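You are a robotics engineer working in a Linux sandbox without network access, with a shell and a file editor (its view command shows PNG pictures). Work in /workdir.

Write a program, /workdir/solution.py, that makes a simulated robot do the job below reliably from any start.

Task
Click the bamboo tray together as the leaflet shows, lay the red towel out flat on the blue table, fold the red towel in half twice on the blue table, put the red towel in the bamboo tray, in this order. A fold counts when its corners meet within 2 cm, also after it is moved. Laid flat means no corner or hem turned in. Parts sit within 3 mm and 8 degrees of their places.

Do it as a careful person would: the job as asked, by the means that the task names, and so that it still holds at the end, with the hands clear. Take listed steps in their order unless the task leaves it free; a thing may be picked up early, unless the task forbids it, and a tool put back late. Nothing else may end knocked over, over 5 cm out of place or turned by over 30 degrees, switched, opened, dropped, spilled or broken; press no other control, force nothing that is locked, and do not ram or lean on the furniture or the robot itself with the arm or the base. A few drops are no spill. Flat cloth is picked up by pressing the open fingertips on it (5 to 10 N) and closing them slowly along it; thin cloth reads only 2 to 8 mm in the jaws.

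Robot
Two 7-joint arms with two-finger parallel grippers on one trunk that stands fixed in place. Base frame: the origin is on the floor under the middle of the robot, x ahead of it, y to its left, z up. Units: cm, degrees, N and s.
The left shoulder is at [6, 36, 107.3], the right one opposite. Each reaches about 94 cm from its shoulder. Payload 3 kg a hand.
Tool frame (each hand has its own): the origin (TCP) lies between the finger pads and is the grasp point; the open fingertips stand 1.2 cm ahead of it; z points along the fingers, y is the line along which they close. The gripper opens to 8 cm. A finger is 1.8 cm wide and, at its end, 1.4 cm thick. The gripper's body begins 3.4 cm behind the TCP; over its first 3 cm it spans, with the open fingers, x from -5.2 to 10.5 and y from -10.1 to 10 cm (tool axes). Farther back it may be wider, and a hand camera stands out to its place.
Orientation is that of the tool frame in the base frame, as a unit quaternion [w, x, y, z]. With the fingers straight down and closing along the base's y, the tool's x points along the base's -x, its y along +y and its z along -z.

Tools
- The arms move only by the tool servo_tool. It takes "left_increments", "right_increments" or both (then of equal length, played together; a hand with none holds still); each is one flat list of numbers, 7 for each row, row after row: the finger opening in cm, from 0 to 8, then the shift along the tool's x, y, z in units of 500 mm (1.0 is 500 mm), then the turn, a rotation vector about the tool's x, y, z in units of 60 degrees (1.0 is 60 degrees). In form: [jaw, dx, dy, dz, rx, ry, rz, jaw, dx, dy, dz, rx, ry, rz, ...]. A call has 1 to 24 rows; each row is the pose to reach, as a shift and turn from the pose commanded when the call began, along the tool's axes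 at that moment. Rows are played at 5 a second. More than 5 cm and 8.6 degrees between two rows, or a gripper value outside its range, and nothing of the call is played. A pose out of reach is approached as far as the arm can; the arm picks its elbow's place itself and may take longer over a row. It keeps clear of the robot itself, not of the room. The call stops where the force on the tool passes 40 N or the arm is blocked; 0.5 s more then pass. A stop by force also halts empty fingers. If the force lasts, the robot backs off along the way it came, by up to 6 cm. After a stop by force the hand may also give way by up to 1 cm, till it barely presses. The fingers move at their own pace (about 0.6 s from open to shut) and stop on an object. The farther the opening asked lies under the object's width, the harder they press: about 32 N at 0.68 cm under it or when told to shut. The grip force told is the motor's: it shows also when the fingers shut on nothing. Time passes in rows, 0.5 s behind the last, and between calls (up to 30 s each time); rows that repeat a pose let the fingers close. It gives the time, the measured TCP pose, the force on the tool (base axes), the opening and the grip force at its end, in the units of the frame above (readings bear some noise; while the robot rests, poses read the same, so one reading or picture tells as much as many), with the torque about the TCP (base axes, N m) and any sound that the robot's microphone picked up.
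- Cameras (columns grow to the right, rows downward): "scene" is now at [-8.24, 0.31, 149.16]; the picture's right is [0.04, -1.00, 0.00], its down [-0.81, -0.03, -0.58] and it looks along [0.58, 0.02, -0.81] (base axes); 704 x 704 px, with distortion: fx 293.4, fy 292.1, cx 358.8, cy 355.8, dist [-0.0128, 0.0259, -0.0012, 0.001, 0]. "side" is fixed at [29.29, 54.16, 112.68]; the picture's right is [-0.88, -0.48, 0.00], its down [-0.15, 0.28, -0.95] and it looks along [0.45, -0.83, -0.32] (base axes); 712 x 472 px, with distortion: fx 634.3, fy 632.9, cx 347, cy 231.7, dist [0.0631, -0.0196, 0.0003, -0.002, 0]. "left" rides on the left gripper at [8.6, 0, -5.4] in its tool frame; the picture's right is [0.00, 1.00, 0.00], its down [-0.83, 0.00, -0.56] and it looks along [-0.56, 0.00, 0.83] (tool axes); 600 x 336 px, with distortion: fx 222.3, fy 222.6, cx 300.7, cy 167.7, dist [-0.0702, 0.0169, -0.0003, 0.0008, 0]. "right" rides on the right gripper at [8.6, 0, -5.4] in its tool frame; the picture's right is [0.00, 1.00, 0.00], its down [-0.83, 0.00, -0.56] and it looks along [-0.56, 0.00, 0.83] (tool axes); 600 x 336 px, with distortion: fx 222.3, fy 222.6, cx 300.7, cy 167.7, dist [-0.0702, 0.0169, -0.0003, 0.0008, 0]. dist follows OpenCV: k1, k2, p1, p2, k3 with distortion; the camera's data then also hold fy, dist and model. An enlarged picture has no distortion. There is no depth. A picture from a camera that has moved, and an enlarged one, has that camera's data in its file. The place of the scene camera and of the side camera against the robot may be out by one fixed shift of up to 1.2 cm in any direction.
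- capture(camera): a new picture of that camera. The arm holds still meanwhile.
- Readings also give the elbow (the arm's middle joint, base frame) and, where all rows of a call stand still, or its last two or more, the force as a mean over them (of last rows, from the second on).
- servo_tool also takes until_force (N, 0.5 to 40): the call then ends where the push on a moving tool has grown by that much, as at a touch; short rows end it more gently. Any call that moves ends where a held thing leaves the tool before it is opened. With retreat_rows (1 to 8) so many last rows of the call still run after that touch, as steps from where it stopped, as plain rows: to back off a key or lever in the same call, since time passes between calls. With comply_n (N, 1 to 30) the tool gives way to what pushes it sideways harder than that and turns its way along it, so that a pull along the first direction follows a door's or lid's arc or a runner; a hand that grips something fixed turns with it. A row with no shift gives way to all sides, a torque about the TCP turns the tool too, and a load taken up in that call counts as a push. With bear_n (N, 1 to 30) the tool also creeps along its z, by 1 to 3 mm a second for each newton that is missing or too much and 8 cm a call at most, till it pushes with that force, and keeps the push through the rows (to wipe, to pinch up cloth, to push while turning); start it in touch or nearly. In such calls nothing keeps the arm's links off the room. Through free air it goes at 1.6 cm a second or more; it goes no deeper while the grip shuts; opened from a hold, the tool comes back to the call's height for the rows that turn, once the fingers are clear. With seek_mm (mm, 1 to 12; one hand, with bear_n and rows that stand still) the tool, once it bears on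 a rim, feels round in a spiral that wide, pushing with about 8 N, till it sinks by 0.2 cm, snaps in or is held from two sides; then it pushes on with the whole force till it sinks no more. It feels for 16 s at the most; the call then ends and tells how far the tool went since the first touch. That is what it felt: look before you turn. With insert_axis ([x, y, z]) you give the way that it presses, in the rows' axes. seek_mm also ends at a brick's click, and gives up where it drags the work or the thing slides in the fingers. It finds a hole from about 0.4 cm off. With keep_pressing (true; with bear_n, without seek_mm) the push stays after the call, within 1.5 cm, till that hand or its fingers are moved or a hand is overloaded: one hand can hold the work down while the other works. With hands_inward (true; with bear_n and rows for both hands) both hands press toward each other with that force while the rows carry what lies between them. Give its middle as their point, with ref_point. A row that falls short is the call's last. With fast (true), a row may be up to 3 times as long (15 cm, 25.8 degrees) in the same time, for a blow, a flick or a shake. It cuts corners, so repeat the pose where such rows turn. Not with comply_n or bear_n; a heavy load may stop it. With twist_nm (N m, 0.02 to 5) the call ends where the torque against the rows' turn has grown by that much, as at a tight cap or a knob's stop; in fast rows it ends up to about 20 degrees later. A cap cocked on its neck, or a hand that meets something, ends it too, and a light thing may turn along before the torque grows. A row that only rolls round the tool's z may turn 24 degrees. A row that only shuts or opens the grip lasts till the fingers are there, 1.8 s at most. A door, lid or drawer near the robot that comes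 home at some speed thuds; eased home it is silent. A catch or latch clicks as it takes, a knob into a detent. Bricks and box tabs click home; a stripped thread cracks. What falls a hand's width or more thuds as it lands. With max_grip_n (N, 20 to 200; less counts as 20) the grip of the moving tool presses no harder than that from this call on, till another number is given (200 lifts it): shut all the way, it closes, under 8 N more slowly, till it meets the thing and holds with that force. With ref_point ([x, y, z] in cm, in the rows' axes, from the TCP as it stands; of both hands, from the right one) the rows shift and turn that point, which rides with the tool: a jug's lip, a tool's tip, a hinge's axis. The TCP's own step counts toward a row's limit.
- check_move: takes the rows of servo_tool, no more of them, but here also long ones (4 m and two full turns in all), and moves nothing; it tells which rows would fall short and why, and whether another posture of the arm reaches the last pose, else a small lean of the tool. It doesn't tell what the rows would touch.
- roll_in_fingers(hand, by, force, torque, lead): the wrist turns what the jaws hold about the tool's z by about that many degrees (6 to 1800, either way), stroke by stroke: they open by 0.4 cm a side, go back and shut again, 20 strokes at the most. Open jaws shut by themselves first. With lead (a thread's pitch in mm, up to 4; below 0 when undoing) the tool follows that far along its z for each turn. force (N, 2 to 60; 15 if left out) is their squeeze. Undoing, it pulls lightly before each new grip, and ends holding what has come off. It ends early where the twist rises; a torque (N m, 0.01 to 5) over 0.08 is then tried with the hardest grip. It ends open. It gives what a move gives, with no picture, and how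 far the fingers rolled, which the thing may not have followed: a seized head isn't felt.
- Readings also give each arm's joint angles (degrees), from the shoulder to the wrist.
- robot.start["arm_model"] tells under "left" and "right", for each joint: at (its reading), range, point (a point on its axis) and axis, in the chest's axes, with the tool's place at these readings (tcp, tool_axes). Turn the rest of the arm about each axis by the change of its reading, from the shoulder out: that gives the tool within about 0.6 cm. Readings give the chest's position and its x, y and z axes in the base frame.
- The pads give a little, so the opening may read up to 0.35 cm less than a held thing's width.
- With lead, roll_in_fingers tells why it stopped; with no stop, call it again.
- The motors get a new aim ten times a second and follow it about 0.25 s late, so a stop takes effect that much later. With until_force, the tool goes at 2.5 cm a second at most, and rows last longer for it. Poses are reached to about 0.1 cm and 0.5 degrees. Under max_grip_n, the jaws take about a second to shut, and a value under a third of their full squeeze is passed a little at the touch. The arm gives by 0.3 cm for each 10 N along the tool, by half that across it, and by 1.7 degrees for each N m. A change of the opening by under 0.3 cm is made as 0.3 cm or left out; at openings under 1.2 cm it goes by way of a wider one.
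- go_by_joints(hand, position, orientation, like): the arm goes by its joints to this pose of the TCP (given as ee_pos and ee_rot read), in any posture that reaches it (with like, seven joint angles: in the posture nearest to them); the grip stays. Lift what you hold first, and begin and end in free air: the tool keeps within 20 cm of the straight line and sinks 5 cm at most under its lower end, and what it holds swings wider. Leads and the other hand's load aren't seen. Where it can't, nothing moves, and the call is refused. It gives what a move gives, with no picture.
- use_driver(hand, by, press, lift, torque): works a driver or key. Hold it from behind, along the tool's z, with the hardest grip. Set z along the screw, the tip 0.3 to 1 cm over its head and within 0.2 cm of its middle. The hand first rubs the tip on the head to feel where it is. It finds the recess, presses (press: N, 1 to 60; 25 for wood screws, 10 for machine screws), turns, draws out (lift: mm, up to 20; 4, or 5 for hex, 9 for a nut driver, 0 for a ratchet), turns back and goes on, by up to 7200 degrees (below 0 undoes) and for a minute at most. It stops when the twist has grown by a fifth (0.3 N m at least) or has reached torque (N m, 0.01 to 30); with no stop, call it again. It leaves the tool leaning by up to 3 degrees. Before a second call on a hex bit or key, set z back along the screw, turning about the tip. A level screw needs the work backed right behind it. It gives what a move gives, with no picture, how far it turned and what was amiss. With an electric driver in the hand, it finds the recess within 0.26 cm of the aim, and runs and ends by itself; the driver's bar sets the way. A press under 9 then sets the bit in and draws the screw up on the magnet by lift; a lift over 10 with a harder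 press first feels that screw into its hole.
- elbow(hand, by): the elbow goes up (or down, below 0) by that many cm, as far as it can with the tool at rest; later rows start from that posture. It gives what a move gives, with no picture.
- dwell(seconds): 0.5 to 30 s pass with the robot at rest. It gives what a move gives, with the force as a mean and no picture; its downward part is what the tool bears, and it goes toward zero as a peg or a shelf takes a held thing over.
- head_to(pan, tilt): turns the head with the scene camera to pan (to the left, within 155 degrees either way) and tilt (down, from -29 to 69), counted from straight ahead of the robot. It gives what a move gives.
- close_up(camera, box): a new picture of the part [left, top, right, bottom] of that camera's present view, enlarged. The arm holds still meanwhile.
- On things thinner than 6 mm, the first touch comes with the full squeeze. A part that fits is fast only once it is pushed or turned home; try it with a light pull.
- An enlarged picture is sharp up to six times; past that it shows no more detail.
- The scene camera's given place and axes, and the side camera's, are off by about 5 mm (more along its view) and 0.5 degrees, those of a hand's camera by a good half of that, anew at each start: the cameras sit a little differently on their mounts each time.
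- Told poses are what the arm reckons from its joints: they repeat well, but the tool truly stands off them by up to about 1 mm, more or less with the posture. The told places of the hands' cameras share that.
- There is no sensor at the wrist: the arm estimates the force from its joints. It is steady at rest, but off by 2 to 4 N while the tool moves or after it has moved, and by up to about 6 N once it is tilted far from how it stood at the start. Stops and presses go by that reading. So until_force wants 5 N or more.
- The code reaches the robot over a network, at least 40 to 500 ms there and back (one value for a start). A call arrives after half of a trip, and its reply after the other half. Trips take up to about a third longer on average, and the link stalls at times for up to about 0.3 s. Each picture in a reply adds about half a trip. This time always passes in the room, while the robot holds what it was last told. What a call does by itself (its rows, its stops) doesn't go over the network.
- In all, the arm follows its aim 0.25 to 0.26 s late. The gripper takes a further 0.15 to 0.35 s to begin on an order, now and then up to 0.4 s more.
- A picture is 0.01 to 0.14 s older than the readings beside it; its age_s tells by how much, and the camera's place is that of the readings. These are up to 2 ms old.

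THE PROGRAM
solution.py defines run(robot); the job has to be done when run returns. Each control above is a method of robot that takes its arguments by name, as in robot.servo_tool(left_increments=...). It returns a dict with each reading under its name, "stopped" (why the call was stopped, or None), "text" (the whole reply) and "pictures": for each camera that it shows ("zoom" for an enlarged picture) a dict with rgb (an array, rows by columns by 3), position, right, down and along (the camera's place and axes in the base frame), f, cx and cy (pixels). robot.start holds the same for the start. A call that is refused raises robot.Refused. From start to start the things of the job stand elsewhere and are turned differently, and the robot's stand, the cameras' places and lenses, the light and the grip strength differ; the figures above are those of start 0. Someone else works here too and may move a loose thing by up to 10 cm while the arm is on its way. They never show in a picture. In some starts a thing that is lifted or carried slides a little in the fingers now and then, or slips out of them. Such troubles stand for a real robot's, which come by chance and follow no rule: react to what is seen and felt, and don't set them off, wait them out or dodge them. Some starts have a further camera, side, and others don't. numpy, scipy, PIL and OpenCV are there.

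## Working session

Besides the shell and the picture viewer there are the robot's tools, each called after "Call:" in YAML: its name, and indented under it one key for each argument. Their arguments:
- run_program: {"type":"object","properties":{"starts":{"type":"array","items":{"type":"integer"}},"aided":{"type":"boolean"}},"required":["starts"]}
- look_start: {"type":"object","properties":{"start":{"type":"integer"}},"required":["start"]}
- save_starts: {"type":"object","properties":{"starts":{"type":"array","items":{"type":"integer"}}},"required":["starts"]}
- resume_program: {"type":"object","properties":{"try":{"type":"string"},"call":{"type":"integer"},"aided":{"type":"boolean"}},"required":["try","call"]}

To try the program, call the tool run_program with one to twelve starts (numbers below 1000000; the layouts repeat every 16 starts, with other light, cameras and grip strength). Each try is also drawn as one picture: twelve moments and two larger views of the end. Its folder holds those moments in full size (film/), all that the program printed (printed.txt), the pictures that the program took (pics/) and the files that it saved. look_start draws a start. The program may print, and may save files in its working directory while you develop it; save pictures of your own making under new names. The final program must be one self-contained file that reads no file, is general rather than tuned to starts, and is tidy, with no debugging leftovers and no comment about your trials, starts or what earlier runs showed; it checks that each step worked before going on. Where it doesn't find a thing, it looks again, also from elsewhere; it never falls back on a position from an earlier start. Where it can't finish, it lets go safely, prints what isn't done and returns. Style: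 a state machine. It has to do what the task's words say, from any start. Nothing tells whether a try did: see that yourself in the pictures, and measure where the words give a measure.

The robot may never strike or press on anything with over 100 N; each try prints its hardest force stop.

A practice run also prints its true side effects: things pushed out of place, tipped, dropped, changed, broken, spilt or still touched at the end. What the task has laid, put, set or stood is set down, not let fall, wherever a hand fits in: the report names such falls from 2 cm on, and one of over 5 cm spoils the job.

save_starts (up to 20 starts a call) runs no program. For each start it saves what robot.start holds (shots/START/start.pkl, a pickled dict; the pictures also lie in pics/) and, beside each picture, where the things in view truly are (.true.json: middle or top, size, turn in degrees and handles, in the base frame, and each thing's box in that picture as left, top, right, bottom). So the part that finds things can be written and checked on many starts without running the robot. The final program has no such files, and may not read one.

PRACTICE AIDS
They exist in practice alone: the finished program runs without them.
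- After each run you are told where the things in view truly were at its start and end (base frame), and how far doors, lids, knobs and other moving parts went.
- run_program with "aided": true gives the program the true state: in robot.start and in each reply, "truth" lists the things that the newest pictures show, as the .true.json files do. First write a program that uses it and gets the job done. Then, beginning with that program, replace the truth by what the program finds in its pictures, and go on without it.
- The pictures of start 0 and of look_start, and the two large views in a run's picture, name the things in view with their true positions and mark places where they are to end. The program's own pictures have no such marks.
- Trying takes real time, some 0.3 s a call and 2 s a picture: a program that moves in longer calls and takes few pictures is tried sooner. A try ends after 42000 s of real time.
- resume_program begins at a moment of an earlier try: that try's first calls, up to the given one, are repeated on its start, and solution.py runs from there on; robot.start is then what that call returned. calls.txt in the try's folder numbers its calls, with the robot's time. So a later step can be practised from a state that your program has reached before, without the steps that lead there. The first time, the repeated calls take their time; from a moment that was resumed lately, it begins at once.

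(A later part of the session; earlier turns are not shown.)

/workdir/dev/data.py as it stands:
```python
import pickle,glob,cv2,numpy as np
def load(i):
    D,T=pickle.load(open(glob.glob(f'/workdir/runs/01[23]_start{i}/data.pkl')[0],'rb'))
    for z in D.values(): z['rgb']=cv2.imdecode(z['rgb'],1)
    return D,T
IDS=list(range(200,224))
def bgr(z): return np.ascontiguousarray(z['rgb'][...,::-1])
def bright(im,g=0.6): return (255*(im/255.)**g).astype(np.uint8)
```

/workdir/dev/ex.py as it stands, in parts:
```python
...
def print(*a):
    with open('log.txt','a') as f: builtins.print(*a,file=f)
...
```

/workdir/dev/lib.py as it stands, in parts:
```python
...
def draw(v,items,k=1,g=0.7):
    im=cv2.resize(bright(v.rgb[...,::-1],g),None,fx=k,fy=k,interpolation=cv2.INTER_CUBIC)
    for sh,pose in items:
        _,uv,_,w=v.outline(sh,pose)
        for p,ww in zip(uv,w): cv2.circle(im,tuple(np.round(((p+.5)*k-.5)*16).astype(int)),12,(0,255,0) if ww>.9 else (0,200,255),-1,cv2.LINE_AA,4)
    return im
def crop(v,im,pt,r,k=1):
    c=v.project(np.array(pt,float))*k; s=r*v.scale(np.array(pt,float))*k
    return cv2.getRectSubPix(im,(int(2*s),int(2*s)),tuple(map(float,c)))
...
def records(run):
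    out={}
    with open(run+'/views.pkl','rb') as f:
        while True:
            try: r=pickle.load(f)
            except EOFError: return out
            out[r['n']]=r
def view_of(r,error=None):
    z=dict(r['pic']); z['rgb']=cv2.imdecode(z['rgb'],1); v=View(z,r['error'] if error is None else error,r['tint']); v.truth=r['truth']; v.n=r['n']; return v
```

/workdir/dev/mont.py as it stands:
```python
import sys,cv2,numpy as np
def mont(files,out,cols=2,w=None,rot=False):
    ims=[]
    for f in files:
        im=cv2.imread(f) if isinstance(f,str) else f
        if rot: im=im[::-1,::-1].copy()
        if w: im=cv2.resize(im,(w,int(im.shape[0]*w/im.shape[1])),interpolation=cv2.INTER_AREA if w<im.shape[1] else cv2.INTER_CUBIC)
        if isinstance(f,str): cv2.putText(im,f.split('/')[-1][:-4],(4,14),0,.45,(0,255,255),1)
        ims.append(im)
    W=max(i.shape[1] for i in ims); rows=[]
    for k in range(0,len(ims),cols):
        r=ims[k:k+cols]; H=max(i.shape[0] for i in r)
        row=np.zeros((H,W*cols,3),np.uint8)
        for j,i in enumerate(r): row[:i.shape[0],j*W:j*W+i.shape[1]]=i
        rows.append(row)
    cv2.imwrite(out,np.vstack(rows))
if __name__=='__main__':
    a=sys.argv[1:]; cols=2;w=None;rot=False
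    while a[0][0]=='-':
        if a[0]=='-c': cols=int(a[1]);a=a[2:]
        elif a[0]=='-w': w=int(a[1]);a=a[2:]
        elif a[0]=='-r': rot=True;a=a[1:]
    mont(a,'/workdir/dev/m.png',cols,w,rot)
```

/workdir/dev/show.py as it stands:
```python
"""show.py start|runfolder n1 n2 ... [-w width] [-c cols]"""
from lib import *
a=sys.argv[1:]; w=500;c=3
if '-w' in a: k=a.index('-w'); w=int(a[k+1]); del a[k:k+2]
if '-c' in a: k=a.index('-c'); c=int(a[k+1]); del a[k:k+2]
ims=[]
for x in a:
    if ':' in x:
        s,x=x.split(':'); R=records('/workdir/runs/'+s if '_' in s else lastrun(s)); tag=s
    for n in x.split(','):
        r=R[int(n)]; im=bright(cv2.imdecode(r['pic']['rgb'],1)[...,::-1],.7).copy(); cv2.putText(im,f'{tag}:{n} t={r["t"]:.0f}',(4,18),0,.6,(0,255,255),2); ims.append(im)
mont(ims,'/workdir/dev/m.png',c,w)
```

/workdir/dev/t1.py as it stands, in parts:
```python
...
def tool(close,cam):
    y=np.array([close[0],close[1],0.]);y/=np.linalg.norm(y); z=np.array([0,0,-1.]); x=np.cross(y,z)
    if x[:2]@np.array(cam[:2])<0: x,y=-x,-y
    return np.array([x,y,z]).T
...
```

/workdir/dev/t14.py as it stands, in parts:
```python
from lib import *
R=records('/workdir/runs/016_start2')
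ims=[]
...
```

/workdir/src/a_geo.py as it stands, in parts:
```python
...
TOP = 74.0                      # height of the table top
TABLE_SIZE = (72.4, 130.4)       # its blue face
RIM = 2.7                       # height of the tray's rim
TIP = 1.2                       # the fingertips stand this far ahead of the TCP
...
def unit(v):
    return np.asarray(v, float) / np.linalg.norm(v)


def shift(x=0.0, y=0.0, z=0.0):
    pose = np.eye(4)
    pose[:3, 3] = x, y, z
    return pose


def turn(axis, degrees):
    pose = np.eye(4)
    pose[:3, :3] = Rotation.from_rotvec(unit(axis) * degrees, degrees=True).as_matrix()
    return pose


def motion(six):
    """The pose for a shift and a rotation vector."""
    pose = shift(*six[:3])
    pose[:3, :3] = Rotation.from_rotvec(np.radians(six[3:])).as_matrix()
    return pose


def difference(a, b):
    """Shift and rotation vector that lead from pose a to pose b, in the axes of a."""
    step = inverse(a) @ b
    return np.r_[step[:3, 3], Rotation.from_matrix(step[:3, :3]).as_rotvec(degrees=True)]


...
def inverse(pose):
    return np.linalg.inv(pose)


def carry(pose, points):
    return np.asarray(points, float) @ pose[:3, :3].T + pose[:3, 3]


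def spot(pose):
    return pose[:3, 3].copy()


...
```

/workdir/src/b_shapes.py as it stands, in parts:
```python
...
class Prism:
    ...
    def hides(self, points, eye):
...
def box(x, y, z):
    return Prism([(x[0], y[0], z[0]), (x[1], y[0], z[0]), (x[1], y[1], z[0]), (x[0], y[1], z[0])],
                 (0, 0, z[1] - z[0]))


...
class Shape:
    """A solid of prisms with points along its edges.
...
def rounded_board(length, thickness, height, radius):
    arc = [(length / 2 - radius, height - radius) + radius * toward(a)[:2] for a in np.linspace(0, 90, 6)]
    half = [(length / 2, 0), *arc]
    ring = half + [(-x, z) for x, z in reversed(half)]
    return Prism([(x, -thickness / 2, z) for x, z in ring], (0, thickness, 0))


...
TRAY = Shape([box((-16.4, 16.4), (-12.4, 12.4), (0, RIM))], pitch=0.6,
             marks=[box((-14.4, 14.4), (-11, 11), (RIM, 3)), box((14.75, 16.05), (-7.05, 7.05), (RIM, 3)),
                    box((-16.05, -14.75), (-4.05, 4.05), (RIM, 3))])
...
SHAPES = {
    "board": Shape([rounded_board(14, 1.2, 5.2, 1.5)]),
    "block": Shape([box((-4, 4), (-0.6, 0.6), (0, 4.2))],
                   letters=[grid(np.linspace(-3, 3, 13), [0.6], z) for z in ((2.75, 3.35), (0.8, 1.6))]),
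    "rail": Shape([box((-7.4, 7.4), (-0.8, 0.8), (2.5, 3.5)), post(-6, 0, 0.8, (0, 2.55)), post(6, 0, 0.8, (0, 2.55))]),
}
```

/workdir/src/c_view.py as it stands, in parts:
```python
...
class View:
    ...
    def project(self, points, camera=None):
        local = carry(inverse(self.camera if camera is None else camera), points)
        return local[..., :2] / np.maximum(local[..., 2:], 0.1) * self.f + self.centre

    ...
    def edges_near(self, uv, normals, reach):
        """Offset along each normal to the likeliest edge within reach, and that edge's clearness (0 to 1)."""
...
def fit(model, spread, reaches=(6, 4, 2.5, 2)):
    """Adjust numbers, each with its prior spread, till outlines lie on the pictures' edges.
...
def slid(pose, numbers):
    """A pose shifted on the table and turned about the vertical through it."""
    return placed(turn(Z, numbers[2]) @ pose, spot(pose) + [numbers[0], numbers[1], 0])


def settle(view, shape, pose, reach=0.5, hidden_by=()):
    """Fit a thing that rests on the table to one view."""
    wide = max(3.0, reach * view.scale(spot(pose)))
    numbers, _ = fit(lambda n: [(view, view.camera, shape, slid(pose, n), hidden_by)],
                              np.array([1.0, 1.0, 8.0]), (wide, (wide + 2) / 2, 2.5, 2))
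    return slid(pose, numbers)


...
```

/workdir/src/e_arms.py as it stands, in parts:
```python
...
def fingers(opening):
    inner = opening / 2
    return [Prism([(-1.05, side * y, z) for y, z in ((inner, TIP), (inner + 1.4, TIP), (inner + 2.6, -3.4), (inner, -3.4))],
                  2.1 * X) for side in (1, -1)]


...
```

View /workdir/dev/m.png

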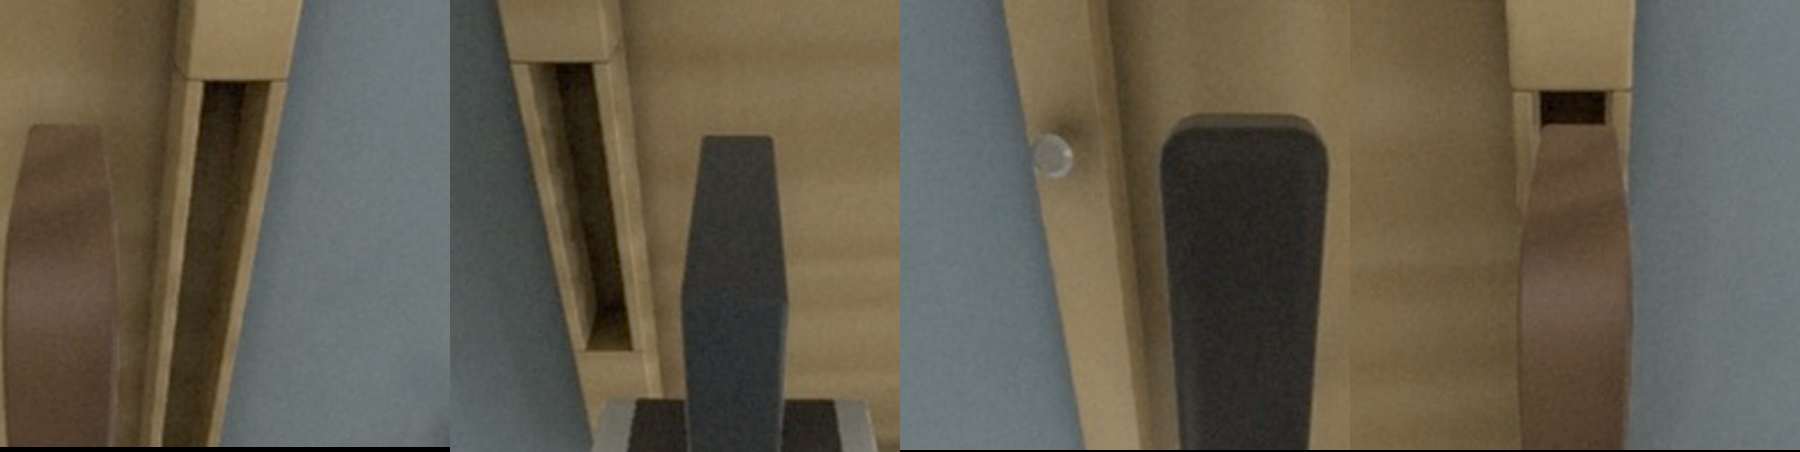

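```bash
cd /workdir && sed -i 's/^RIM = 2.7 /RIM = 2.5 /' src/a_geo.py && cat > dev/t15.py <<'E'
from lib import *
import functools
R=records('/workdir/runs/016_start2')
def own(r): return (Shape(fingers(r['width']['right']),pitch=2),r['pose']['right'])
views=[(view_of(R[n],np.zeros(6)),[own(R[n])]) for n in (2,3,4,5)]
tray=shift(66.9,-37.5,TOP)@turn(Z,125)
def cal(T,vs):
    return fit(lambda n:[(v,v.told@motion(n[:6]),T,slid(tray,n[6:]),h) for v,h in vs],np.array([.3,.3,.5,.35,.35,.35,1,1,2]),(10,6,4,2.5,1.5,1.5))
n,s=cal(TRAY,views); print(n,np.array(s))
tray=slid(tray,n[6:]); err=n[:6]
# residual per named edge
def edge(v,hid,a,b,name):
    a,b=np.array(a,float),np.array(b,float); P=a+(b-a)*np.linspace(.1,.9,15)[:,None]; W=carry(tray,P); uv=v.project(W)
    t=unit(b-a); side=np.cross(Z,t); 
    if side@(a+b)<0: side=-side
    d=v.project(carry(tray,P+.01*t))-uv; N=d[:,::-1]*[1,-1]/np.linalg.norm(d,axis=1,keepdims=True)
    g=np.sum((v.project(carry(tray,P+.01*side))-uv)*N,1)/.01
    ok=np.all((uv>4)&(uv<np.array(v.rgb.shape[1::-1])-5),1)
    for sh,p in hid:
        for pr in sh.prisms: ok&=~pr.hides(carry(inverse(p),W),carry(inverse(p),spot(v.camera)))
    if ok.sum()<4: return '   -  '
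    o,c=v.edges_near(uv[ok],N[ok],2.5); m=c>.3
    return '%6.2f'%np.median((o/g[ok])[m]) if m.sum()>3 else '   ?  '
H={}
with open('/workdir/runs/016_start2/held.pkl','rb') as f:
    while True:
        try: h=pickle.load(f); H[h[0]]=h
        except EOFError: break
ns=(2,3,4,5,9,10,11,14,15)
V={k:(view_of(R[k],err),[own(R[k])]+([(SHAPES[H[k][1]],R[k]['pose']['right']@H[k][2])] if k in H else [])) for k in ns}
print(' '*14,*['%6d'%k for k in ns])
r=RIM
E_=[]
for s in (1,-1):
    L=7.05 if s>0 else 4.05
    E_+=[('out x%+d'%s,(s*16.4,-12,r),(s*16.4,12,r)),('in x%+d'%s,(s*14.4,-11,r),(s*14.4,11,r)),('out y%+d'%s,(-16,s*12.4,r),(16,s*12.4,r)),('in y%+d'%s,(-14,s*11,r),(14,s*11,r)),
     ('slot o%+d'%s,(s*16.05,-L,r),(s*16.05,L,r)),('slot i%+d'%s,(s*14.75,-L,r),(s*14.75,L,r)),('slot e+%+d'%s,(s*14.75,L,r),(s*16.05,L,r)),('slot e-%+d'%s,(s*14.75,-L,r),(s*16.05,-L,r)),
     ('foot x%+d'%s,(s*16.4,-12,0),(s*16.4,12,0)),('foot y%+d'%s,(-16,s*12.4,0),(16,s*12.4,0))]
for name,a,b in E_: print('%14s'%name,*[edge(*V[k],a,b,name) for k in ns])
pickle.dump((err,tray),open('/workdir/dev/cal3.pkl','wb'))
ims=[draw(V[k][0],[(TRAY,tray)]+V[k][1][1:],2) for k in (5,9,14,15)]
mont(ims,'/workdir/dev/m.png',2,900)
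E
python3 dev/t15.py
```

```text
[ 0.1   0.18  0.02 -0.11 -0.04 -0.14 -0.03  0.06  0.04] [0.94 0.93 0.87 0.91]
                    2      3      4      5      9     10     11     14     15
       out x+1  -0.01    -    -0.34  -0.32   0.02   0.01   0.04    -      -  
        in x+1   0.01   0.00   0.01   0.02   0.06   0.02   0.01    -      -  
       out y+1   0.01  -0.00   0.01  -0.01    -      -      -      -      -  
        in y+1  -0.02   0.01  -0.01   0.01    -      -      -      -      -  
      slot o+1   0.00    -     0.01   0.02   0.06    -     0.01    -      -  
      slot i+1  -0.00    -     0.06  -0.01   0.02    -    -0.06    -      -  
     slot e++1  -0.03   0.01  -0.01  -0.03   0.07   0.08   0.07    -      -  
     slot e-+1  -0.02    -     0.04   0.04    -      -      ?      -      -  
      foot x+1   0.21    ?     0.59   0.32  -0.05   0.11   0.12    -      -  
      foot y+1   0.43  -0.41   0.06    ?      -      -      -      -      -  
       out x-1   0.01   0.02  -0.01    -      -      -      -    -0.01  -0.00
        in x-1   0.34   0.19   0.08    -      -      -      -    -0.01  -0.00
       out y-1  -0.03   0.01   0.01   0.01    -      -    -0.06    -      -  
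        in y-1  -0.03   0.01   0.01   0.02    -      -    -0.03    -      -  
      slot o-1  -0.03   0.01  -0.01    -      -      -      -     0.01    -  
      slot i-1   0.02   0.04  -0.01    -      -      -      -    -0.01    -  
     slot e+-1  -0.00  -0.03   0.01    -      -      -      -    -0.00  -0.01
     slot e--1  -0.00   0.01   0.01    -      -      -      -     0.06    -  
      foot x-1  -0.24  -0.11   0.18    -      -      -      -    -0.09    ?  
      foot y-1  -0.39    ?     0.13    ?     0.28    -     0.09  -0.26    -  
```

View /workdir/dev/m.png

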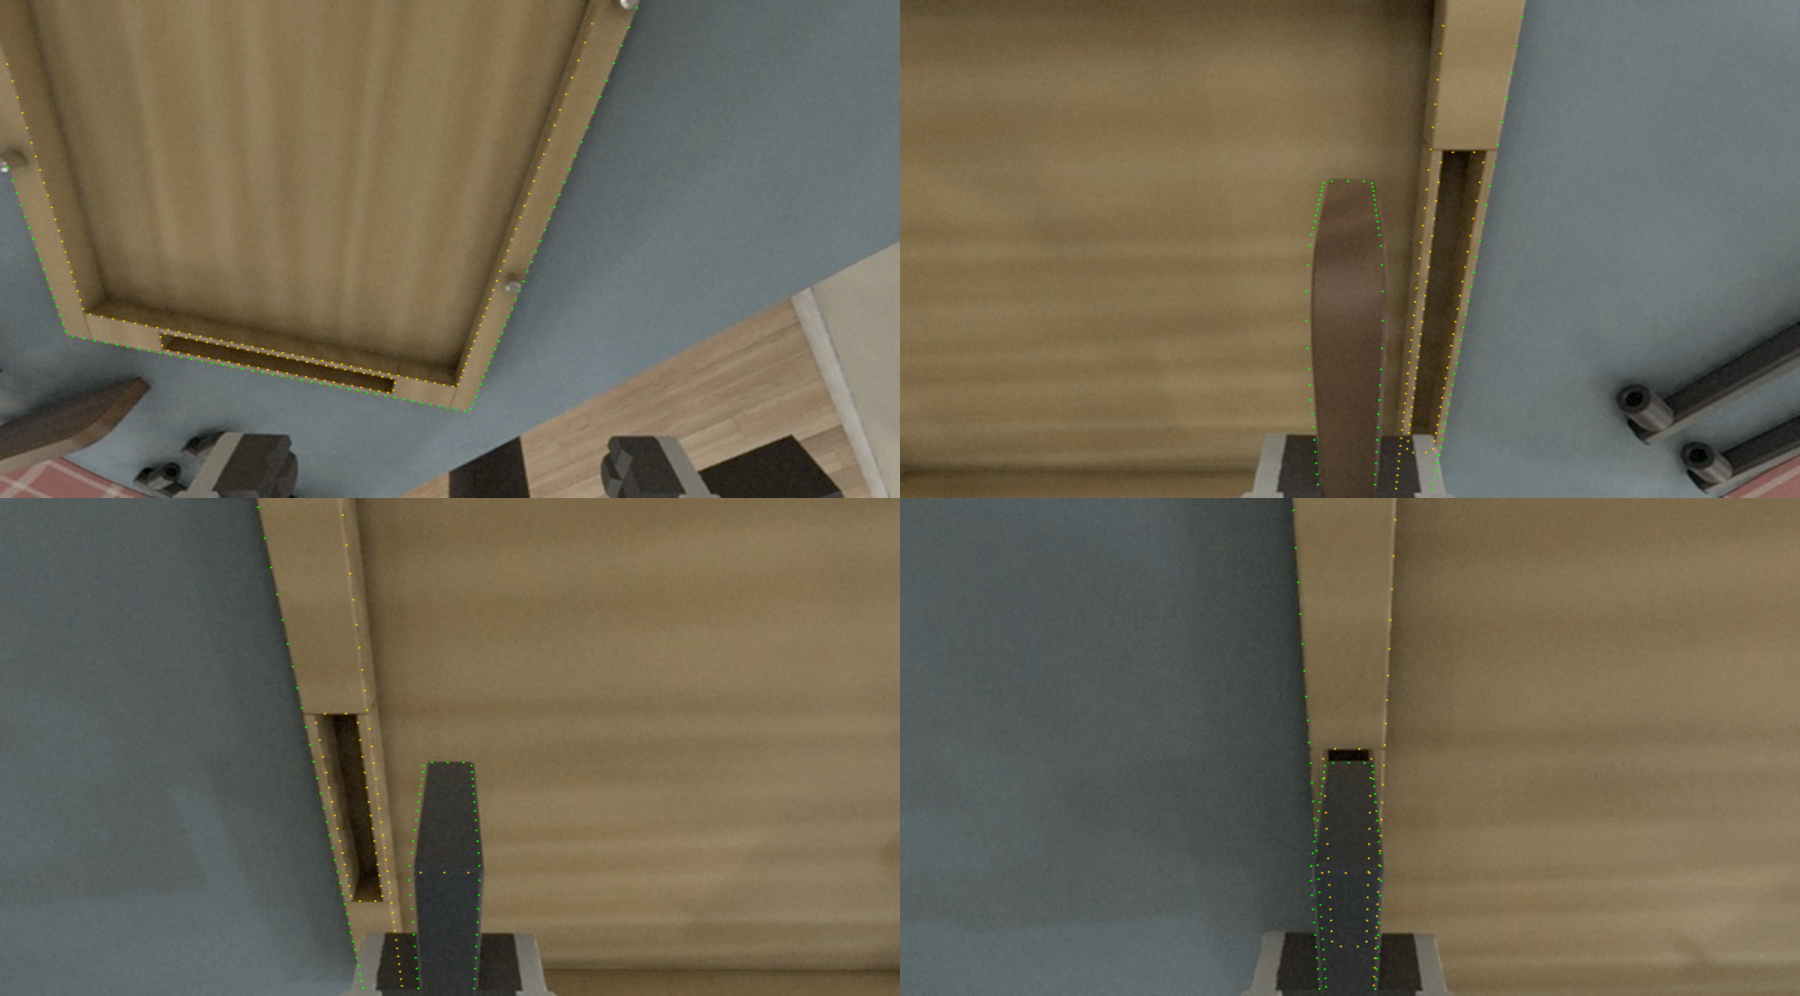

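```bash
cd /workdir && cat > dev/t16.py <<'E'
from lib import *
R=records('/workdir/runs/016_start2'); err,tray=pickle.load(open('/workdir/dev/cal3.pkl','rb'))
def own(r): return (Shape(fingers(r['width']['right']),pitch=2),r['pose']['right'])
H={}
with open('/workdir/runs/016_start2/held.pkl','rb') as f:
    while True:
        try: h=pickle.load(f); H[h[0]]=h
        except EOFError: break
SH={"board": Shape([rounded_board(14, 1.2, 5.2, 1.5)],pitch=.2),"block":Shape([box((-4, 4), (-0.6, 0.6), (0, 4.2))],pitch=.2),"rail":Shape(SHAPES['rail'].prisms,pitch=.2)}
ims=[]
for k in (9,14,21,28):
    v=view_of(R[k],err); kind=H[k][1]; tool=R[k]['pose']['right']
    for d in ((0,0,0),(.6,0,0),(-.6,0,0),(0,.5,0),(0,0,5),(0,0,-5),(.4,.4,4)):
        held=motion([d[0],0,d[1],0,d[2],0])@H[k][2]
        mv=lambda n: motion([n[0],n[1],n[2],0,n[3],0])@held
        n,s=fit(lambda n:[(v,v.camera,SH[kind],tool@mv(n),[own(R[k])])],np.array([.5,.05,.3,3]),(24,16,8,4,2,2))
        print(k,kind,d,difference(inverse(H[k][2]),inverse(mv(n)))*-1,np.array(s))
        if d==(0,0,0): ims.append(draw(v,[(SH[kind],tool@mv(n))],2)[150:,450:750])
mont(ims,'/workdir/dev/m.png',4,300)
E
python3 dev/t16.py; python3 - <<'E'
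import json
for L in range(16):
    d=json.load(open(f'/workdir/shots/{L}/pics/000_scene.true.json')); d=d if isinstance(d,list) else d.get('things',d)
    s=f'L{L} '
    for t in d:
        if t['name']=='blue table': s+=f"tab{t['top'][:2]} "
    for t in d:
        n=t['name']
        if n=='red towel': s+='tow'+str([[round(c[0]),round(c[1])] for c in t['own_corners']]).replace(' ','')+' '
        elif 'centre' in t: s+=f"{n.split()[-1]}({t['centre'][0]:.0f},{t['centre'][1]:.0f},{t['yaw']:.0f}) "
    print(s)
E
```

```text
9 board (0, 0, 0) [-0.16  0.07  0.14 -0.    3.    0.  ] [0.71]
9 board (0.6, 0, 0) [-0.16  0.07  0.14  0.    2.93  0.  ] [0.71]
9 board (-0.6, 0, 0) [-0.17  0.07  0.15  0.    3.11  0.  ] [0.71]
9 board (0, 0.5, 0) [-0.17  0.07  0.16  0.    3.16  0.  ] [0.71]
9 board (0, 0, 5) [-0.18  0.07  0.16 -0.    3.31  0.  ] [0.71]
9 board (0, 0, -5) [-0.15  0.07  0.13  0.    2.78  0.  ] [0.71]
9 board (0.4, 0.4, 4) [-0.18  0.07  0.16  0.    3.35 -0.  ] [0.71]
14 block (0, 0, 0) [-0.02  0.08  0.09 -0.   -0.11  0.  ] [0.89]
14 block (0.6, 0, 0) [-0.01  0.07  0.08 -0.   -0.33  0.  ] [0.89]
14 block (-0.6, 0, 0) [-0.02  0.08  0.09 -0.   -0.11  0.  ] [0.88]
14 block (0, 0.5, 0) [-0.02  0.07  0.09 -0.   -0.1  -0.  ] [0.89]
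14 block (0, 0, 5) [-0.04  0.08  0.1  -0.    0.35  0.  ] [0.89]
14 block (0, 0, -5) [-0.    0.08  0.08 -0.   -0.58  0.  ] [0.89]
14 block (0.4, 0.4, 4) [-0.05  0.08  0.1  -0.    0.56  0.  ] [0.89]
21 rail (0, 0, 0) [-0.24 -0.02  0.84  0.   -0.99  0.  ] [0.82]
21 rail (0.6, 0, 0) [-0.02 -0.02  0.82 -0.   -1.17 -0.  ] [0.78]
21 rail (-0.6, 0, 0) [-0.47 -0.02  0.83  0.   -0.98  0.  ] [0.73]
21 rail (0, 0.5, 0) [-0.03 -0.02  0.83  0.   -1.05  0.  ] [0.78]
21 rail (0, 0, 5) [-0.25 -0.02  0.87  0.   -0.57 -0.  ] [0.82]
21 rail (0, 0, -5) [-0.15 -0.02  0.8  -0.   -1.58  0.  ] [0.79]
21 rail (0.4, 0.4, 4) [-0.25 -0.02  0.89  0.   -0.37  0.  ] [0.82]
28 rail (0, 0, 0) [ 0.    0.08  0.78 -0.   -1.17 -0.  ] [0.78]
28 rail (0.6, 0, 0) [ 0.    0.08  0.78 -0.   -1.18  0.  ] [0.78]
28 rail (-0.6, 0, 0) [-0.52  0.08  0.79 -0.   -0.97 -0.  ] [0.73]
28 rail (0, 0.5, 0) [ 0.    0.08  0.79 -0.   -1.05 -0.  ] [0.77]
28 rail (0, 0, 5) [ 0.    0.08  0.79 -0.   -1.04 -0.  ] [0.77]
28 rail (0, 0, -5) [-0.19  0.08  0.81 -0.   -0.96 -0.  ] [0.82]
28 rail (0.4, 0.4, 4) [ 0.    0.08  0.8  -0.   -0.98 -0.  ] [0.77]
L0 tab[81.5, -15.0] tray(73,-53,-104) board(77,-28,-92) block(68,-30,-69) rail(76,-13,-117) rail(51,-21,-170) tow[[50,-13],[84,-14],[88,35],[52,37]] 
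L1 tab[66.5, -5.0] tray(58,-40,73) board(66,-9,-92) block(57,-13,-89) rail(74,-7,10) rail(40,-14,-119) tow[[32,-4],[67,-9],[75,40],[40,46]] 
L2 tab[76.5, 0.0] tray(67,-38,35) board(65,-7,-109) block(72,-4,-118) rail(50,-4,86) rail(50,-11,86) tow[[46,-1],[81,-1],[81,49],[46,49]] leaflet(101,-1,-90) 
L3 tab[76.5, -5.0] tray(64,-40,79) board(78,-10,-61) block(51,-4,-173) rail(58,-18,-100) tow[[53,-7],[87,1],[76,50],[41,41]] 
L4 tab[71.5, 0.0] tray(60,-40,30) board(67,-5,-83) block(72,-3,-103) rail(46,-0,-93) rail(57,-10,180) tow[[50,30],[51,10],[70,13],[70,27]] leaflet(92,1,-95) 
L5 tab[71.5, 0.0] tray(57,-38,75) board(74,-6,-96) block(68,-9,-56) rail(49,-1,-136) rail(54,-15,115) tow[[48,-5],[81,5],[68,53],[34,43]] leaflet(91,1,-85) 
L6 tab[76.5, -5.0] tray(72,-48,87) board(76,-14,-64) block(59,-23,-168) rail(68,2,-95) rail(60,-13,65) tow[[55,25],[56,5],[75,8],[75,22]] leaflet(93,2,-83) 
L7 tab[71.5, -5.0] tray(56,-40,6) board(72,-5,-70) block(63,-3,10) rail(58,-12,-43) rail(49,0,-88) tow[[50,25],[51,5],[70,8],[70,22]] leaflet(90,-12,-82) 
L8 tab[71.5, -15.0] tray(64,-48,-11) board(70,-19,-84) block(79,-24,34) rail(43,-20,38) rail(61,-16,142) tow[[49,-18],[83,-10],[71,38],[37,30]] 
L9 tab[76.5, 5.0] tray(68,-26,-89) board(76,2,-78) block(71,-9,-176) rail(64,10,99) rail(52,-6,-83) tow[[55,35],[56,15],[75,18],[75,32]] leaflet(91,11,-93) 
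L10 tray(62,-48,172) board(73,-9,-81) block(81,-15,27) rail(53,-21,-115) rail(58,-5,95) tow[[55,20],[56,0],[75,3],[75,17]] 
L11 tab[76.5, 0.0] tray(63,-31,179) board(76,0,-80) block(84,-12,156) rail(63,-8,-103) rail(59,3,-69) tow[[55,30],[56,10],[75,13],[75,27]] 
L12 tab[76.5, 0.0] tray(66,-39,168) board(79,-12,-56) block(48,6,-33) rail(64,1,69) rail(62,-10,-104) tow[[56,-5],[90,5],[75,52],[41,42]] 
L13 tab[76.5, 5.0] tray(68,-34,-17) board(78,-1,-86) block(74,4,92) rail(56,11,-84) rail(57,-6,-111) tow[[55,35],[56,15],[75,18],[75,32]] leaflet(90,9,-91) 
L14 tab[81.5, -5.0] tray(75,-42,173) board(84,-11,-94) block(73,-15,92) rail(58,-5,95) rail(61,-19,-97) tow[[42,3],[71,-11],[92,34],[60,49]] leaflet(100,-1,-91) 
L15 tab[76.5, -15.0] tray(67,-50,-105) board(76,-16,-115) block(62,-28,123) rail(53,-10,79) rail(49,-26,131) tow[[55,15],[56,-5],[75,-2],[75,12]] leaflet(97,-11,-89) 
```

View /workdir/dev/m.png

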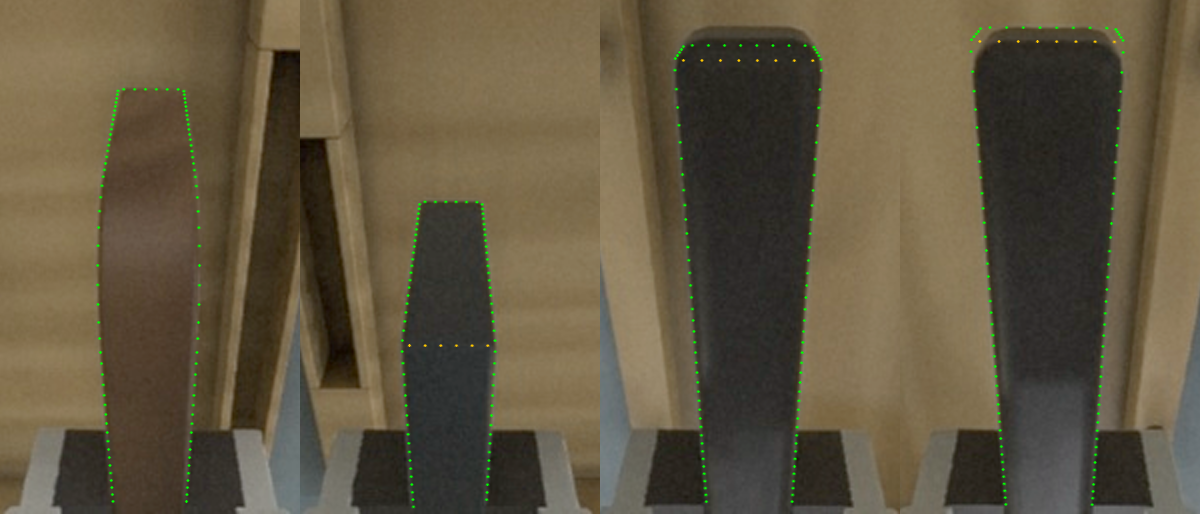

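```bash
cd /workdir && cat > dev/t16b.py <<'E'
exec(open('/workdir/dev/t16.py').read().split('SH=')[0])
def go(k,sh):
    v=view_of(R[k],err); tool=R[k]['pose']['right']; best=None
    for d in (-.3,0,.3):
        held=shift(d,0,0)@H[k][2]
        mv=lambda n: motion([n[0],n[1],n[2],0,n[3],0])@held
        n,s=fit(lambda n:[(v,v.camera,sh,tool@mv(n),[own(R[k])])],np.array([.5,.1,.3,3]),(12,6,3,2,2))
        if best is None or s[0]>best[1]: best=(n+[d,0,0,0],round(s[0],2))
    return best
for r in (.6,.8,1,1.2,1.5,1.8,2.0): print('board',r,go(9,Shape([rounded_board(14,1.2,5.2,r)],pitch=.2)))
for w,top in ((1.4,3.5),(1.4,3.35),(1.4,3.25),(1.36,3.5)):
  for e in (7.4,7.3):
    sh=Shape([box((-e,e),(-w/2,w/2),(2.5+3.5-top,top))]+SHAPES['rail'].prisms[1:],pitch=.2)
    print('rail',w,top,e,go(21,sh),go(28,sh))
E
python3 dev/t16b.py; python3 dev/show.py 2:8,18,20,27 -w 800 -c 2
```

```text
board 0.6 (array([-0.17,  0.07,  0.21,  3.15]), np.float64(0.66))
board 0.8 (array([-0.16,  0.07,  0.2 ,  3.08]), np.float64(0.68))
board 1 (array([-0.17,  0.07,  0.22,  3.15]), np.float64(0.7))
board 1.2 (array([-0.18,  0.07,  0.18,  3.3 ]), np.float64(0.71))
board 1.5 (array([-0.15,  0.07,  0.14,  3.05]), np.float64(0.71))
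board 1.8 (array([-0.13,  0.07,  0.12,  2.82]), np.float64(0.71))
board 2.0 (array([-0.12,  0.07,  0.07,  2.78]), np.float64(0.7))
rail 1.4 3.5 7.4 (array([-0.1 , -0.01,  0.03, -1.38]), np.float64(0.82)) (array([-0.09,  0.09,  0.03, -1.11]), np.float64(0.81))
rail 1.4 3.5 7.3 (array([ 0.01, -0.01,  0.04, -1.37]), np.float64(0.82)) (array([ 0.04,  0.09,  0.02, -1.34]), np.float64(0.84))
rail 1.4 3.35 7.4 (array([-0.14, -0.01, -0.11, -1.26]), np.float64(0.79)) (array([-0.11,  0.09, -0.12, -1.08]), np.float64(0.79))
rail 1.4 3.35 7.3 (array([ 0.21, -0.01, -0.09, -1.04]), np.float64(0.77)) (array([ 0.24,  0.09, -0.1 , -0.8 ]), np.float64(0.78))
rail 1.4 3.25 7.4 (array([ 0.14, -0.01, -0.24, -1.54]), np.float64(0.8)) (array([-0.14,  0.09, -0.21, -1.02]), np.float64(0.8))
rail 1.4 3.25 7.3 (array([ 0.24, -0.01, -0.23, -1.52]), np.float64(0.8)) (array([ 0.16,  0.09, -0.23, -1.3 ]), np.float64(0.83))
rail 1.36 3.5 7.4 (array([-0.07, -0.01, -0.09, -1.05]), np.float64(0.82)) (array([-0.06,  0.1 , -0.13, -1.18]), np.float64(0.81))
rail 1.36 3.5 7.3 (array([ 0.21, -0.01, -0.16, -1.84]), np.float64(0.76)) (array([ 0.07,  0.1 , -0.12, -1.16]), np.float64(0.85))
```

View /workdir/dev/m.png

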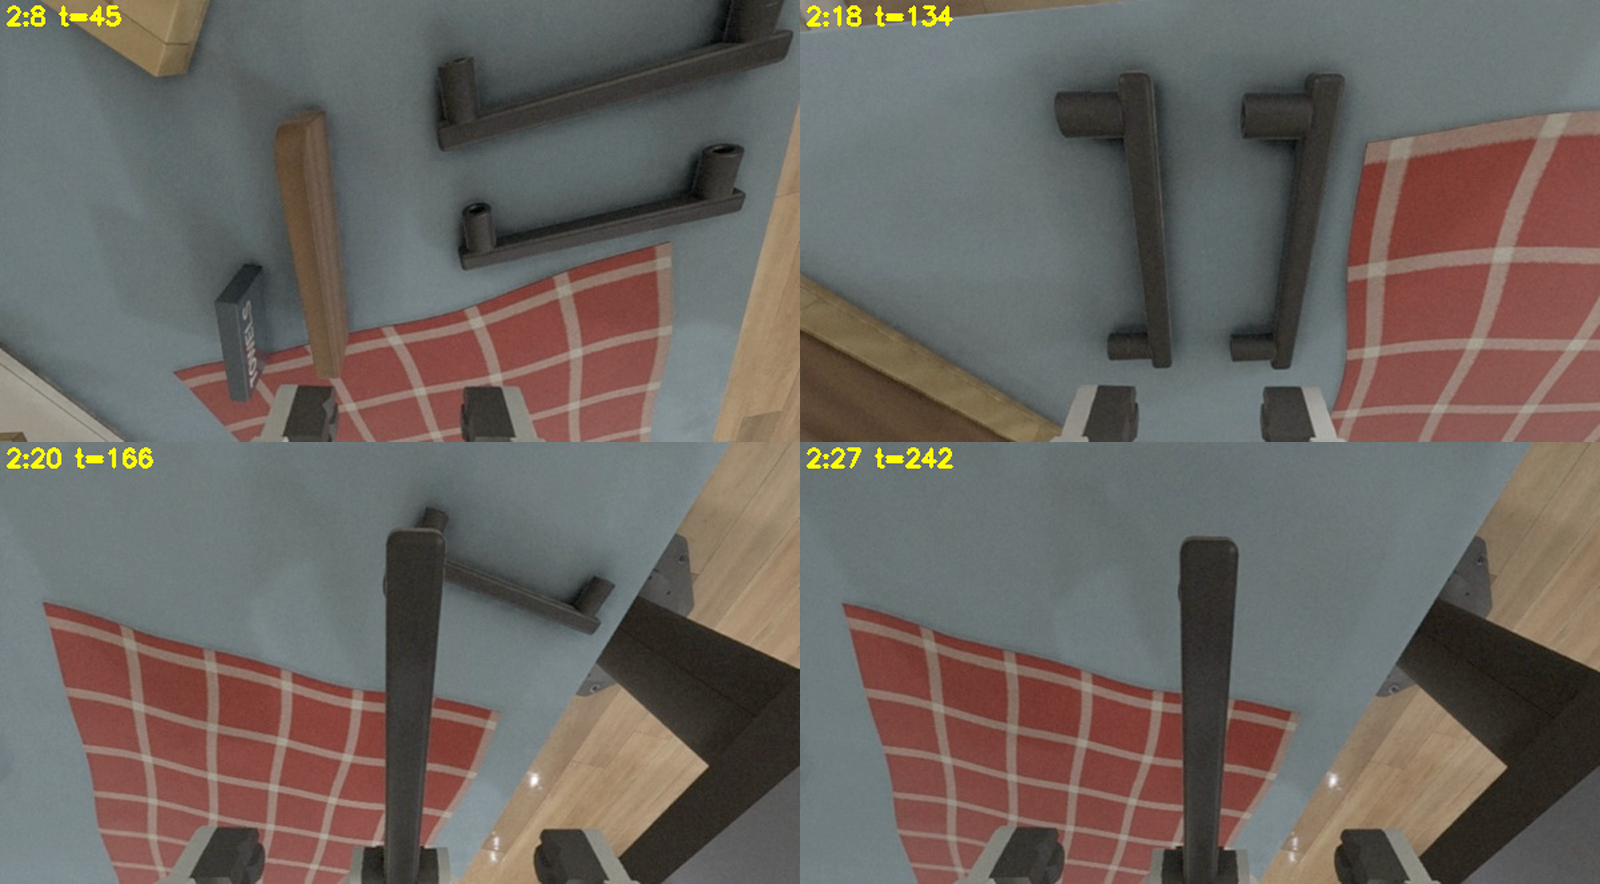

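```bash
cd /workdir && cat > dev/t16b.py <<'E'
exec(open('/workdir/dev/t16.py').read().split('SH=')[0])
def go(k,sh):
    v=view_of(R[k],err); tool=R[k]['pose']['right']; best=None
    for d in (-.3,0,.3):
        held=shift(d,0,0)@H[k][2]
        mv=lambda n: motion([n[0],n[1],n[2],0,n[3],0])@held
        n,s=fit(lambda n:[(v,v.camera,sh,tool@mv(n),[own(R[k])])],np.array([.5,.1,.3,3]),(12,6,3,2,2))
        if best is None or s[0]>best[1]: best=(n+[d,0,0,0],round(s[0],2))
    return best
for h in (5.2,5.05,4.9,4.75):
  for r in (1.2,1.8,2.4): print('board',h,r,go(9,Shape([rounded_board(14,1.2,h,r)],pitch=.2)))
v=view_of(R[8],err); p=shift(64.8,-7.1,74)@turn(Z,-109); p=settle(v,SHAPES['board'],p)
ims=[draw(v,[(SHAPES['board'],p)],3)[200:900,450:900]]
for k in (11,):
    v=view_of(R[12]); ims.append(crop(v,draw(v,[],3),(58.2,-24.8,78),10,3))
v=view_of(R[7]); p=settle(v,SHAPES['board'],p); ims.append(crop(v,draw(v,[(SHAPES['board'],p)],3),(64.8,-7,76),10,3))
mont(ims,'/workdir/dev/m.png',3,450)
E
python3 dev/t16b.py
```

```text
board 5.2 1.2 (array([-0.18,  0.07,  0.18,  3.3 ]), np.float64(0.71))
board 5.2 1.8 (array([-0.13,  0.07,  0.12,  2.82]), np.float64(0.71))
board 5.2 2.4 (array([-0.06,  0.06, -0.01,  2.01]), np.float64(0.66))
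board 5.05 1.2 (array([-0.18,  0.07,  0.11,  3.82]), np.float64(0.69))
board 5.05 1.8 (array([-0.15,  0.07,  0.03,  3.62]), np.float64(0.69))
board 5.05 2.4 (array([-0.03,  0.06, -0.13,  2.24]), np.float64(0.66))
board 4.9 1.2 (array([-0.19,  0.07,  0.01,  4.59]), np.float64(0.67))
board 4.9 1.8 (array([-0.17,  0.07, -0.1 ,  4.64]), np.float64(0.67))
board 4.9 2.4 (array([-0.03,  0.06, -0.27,  2.76]), np.float64(0.64))
board 4.75 1.2 (array([-0.12,  0.07, -0.47,  0.2 ]), np.float64(0.73))
board 4.75 1.8 (array([-0.17,  0.07, -0.16,  5.23]), np.float64(0.64))
board 4.75 2.4 (array([ 0.31,  0.03, -0.39, -2.64]), np.float64(0.57))
```

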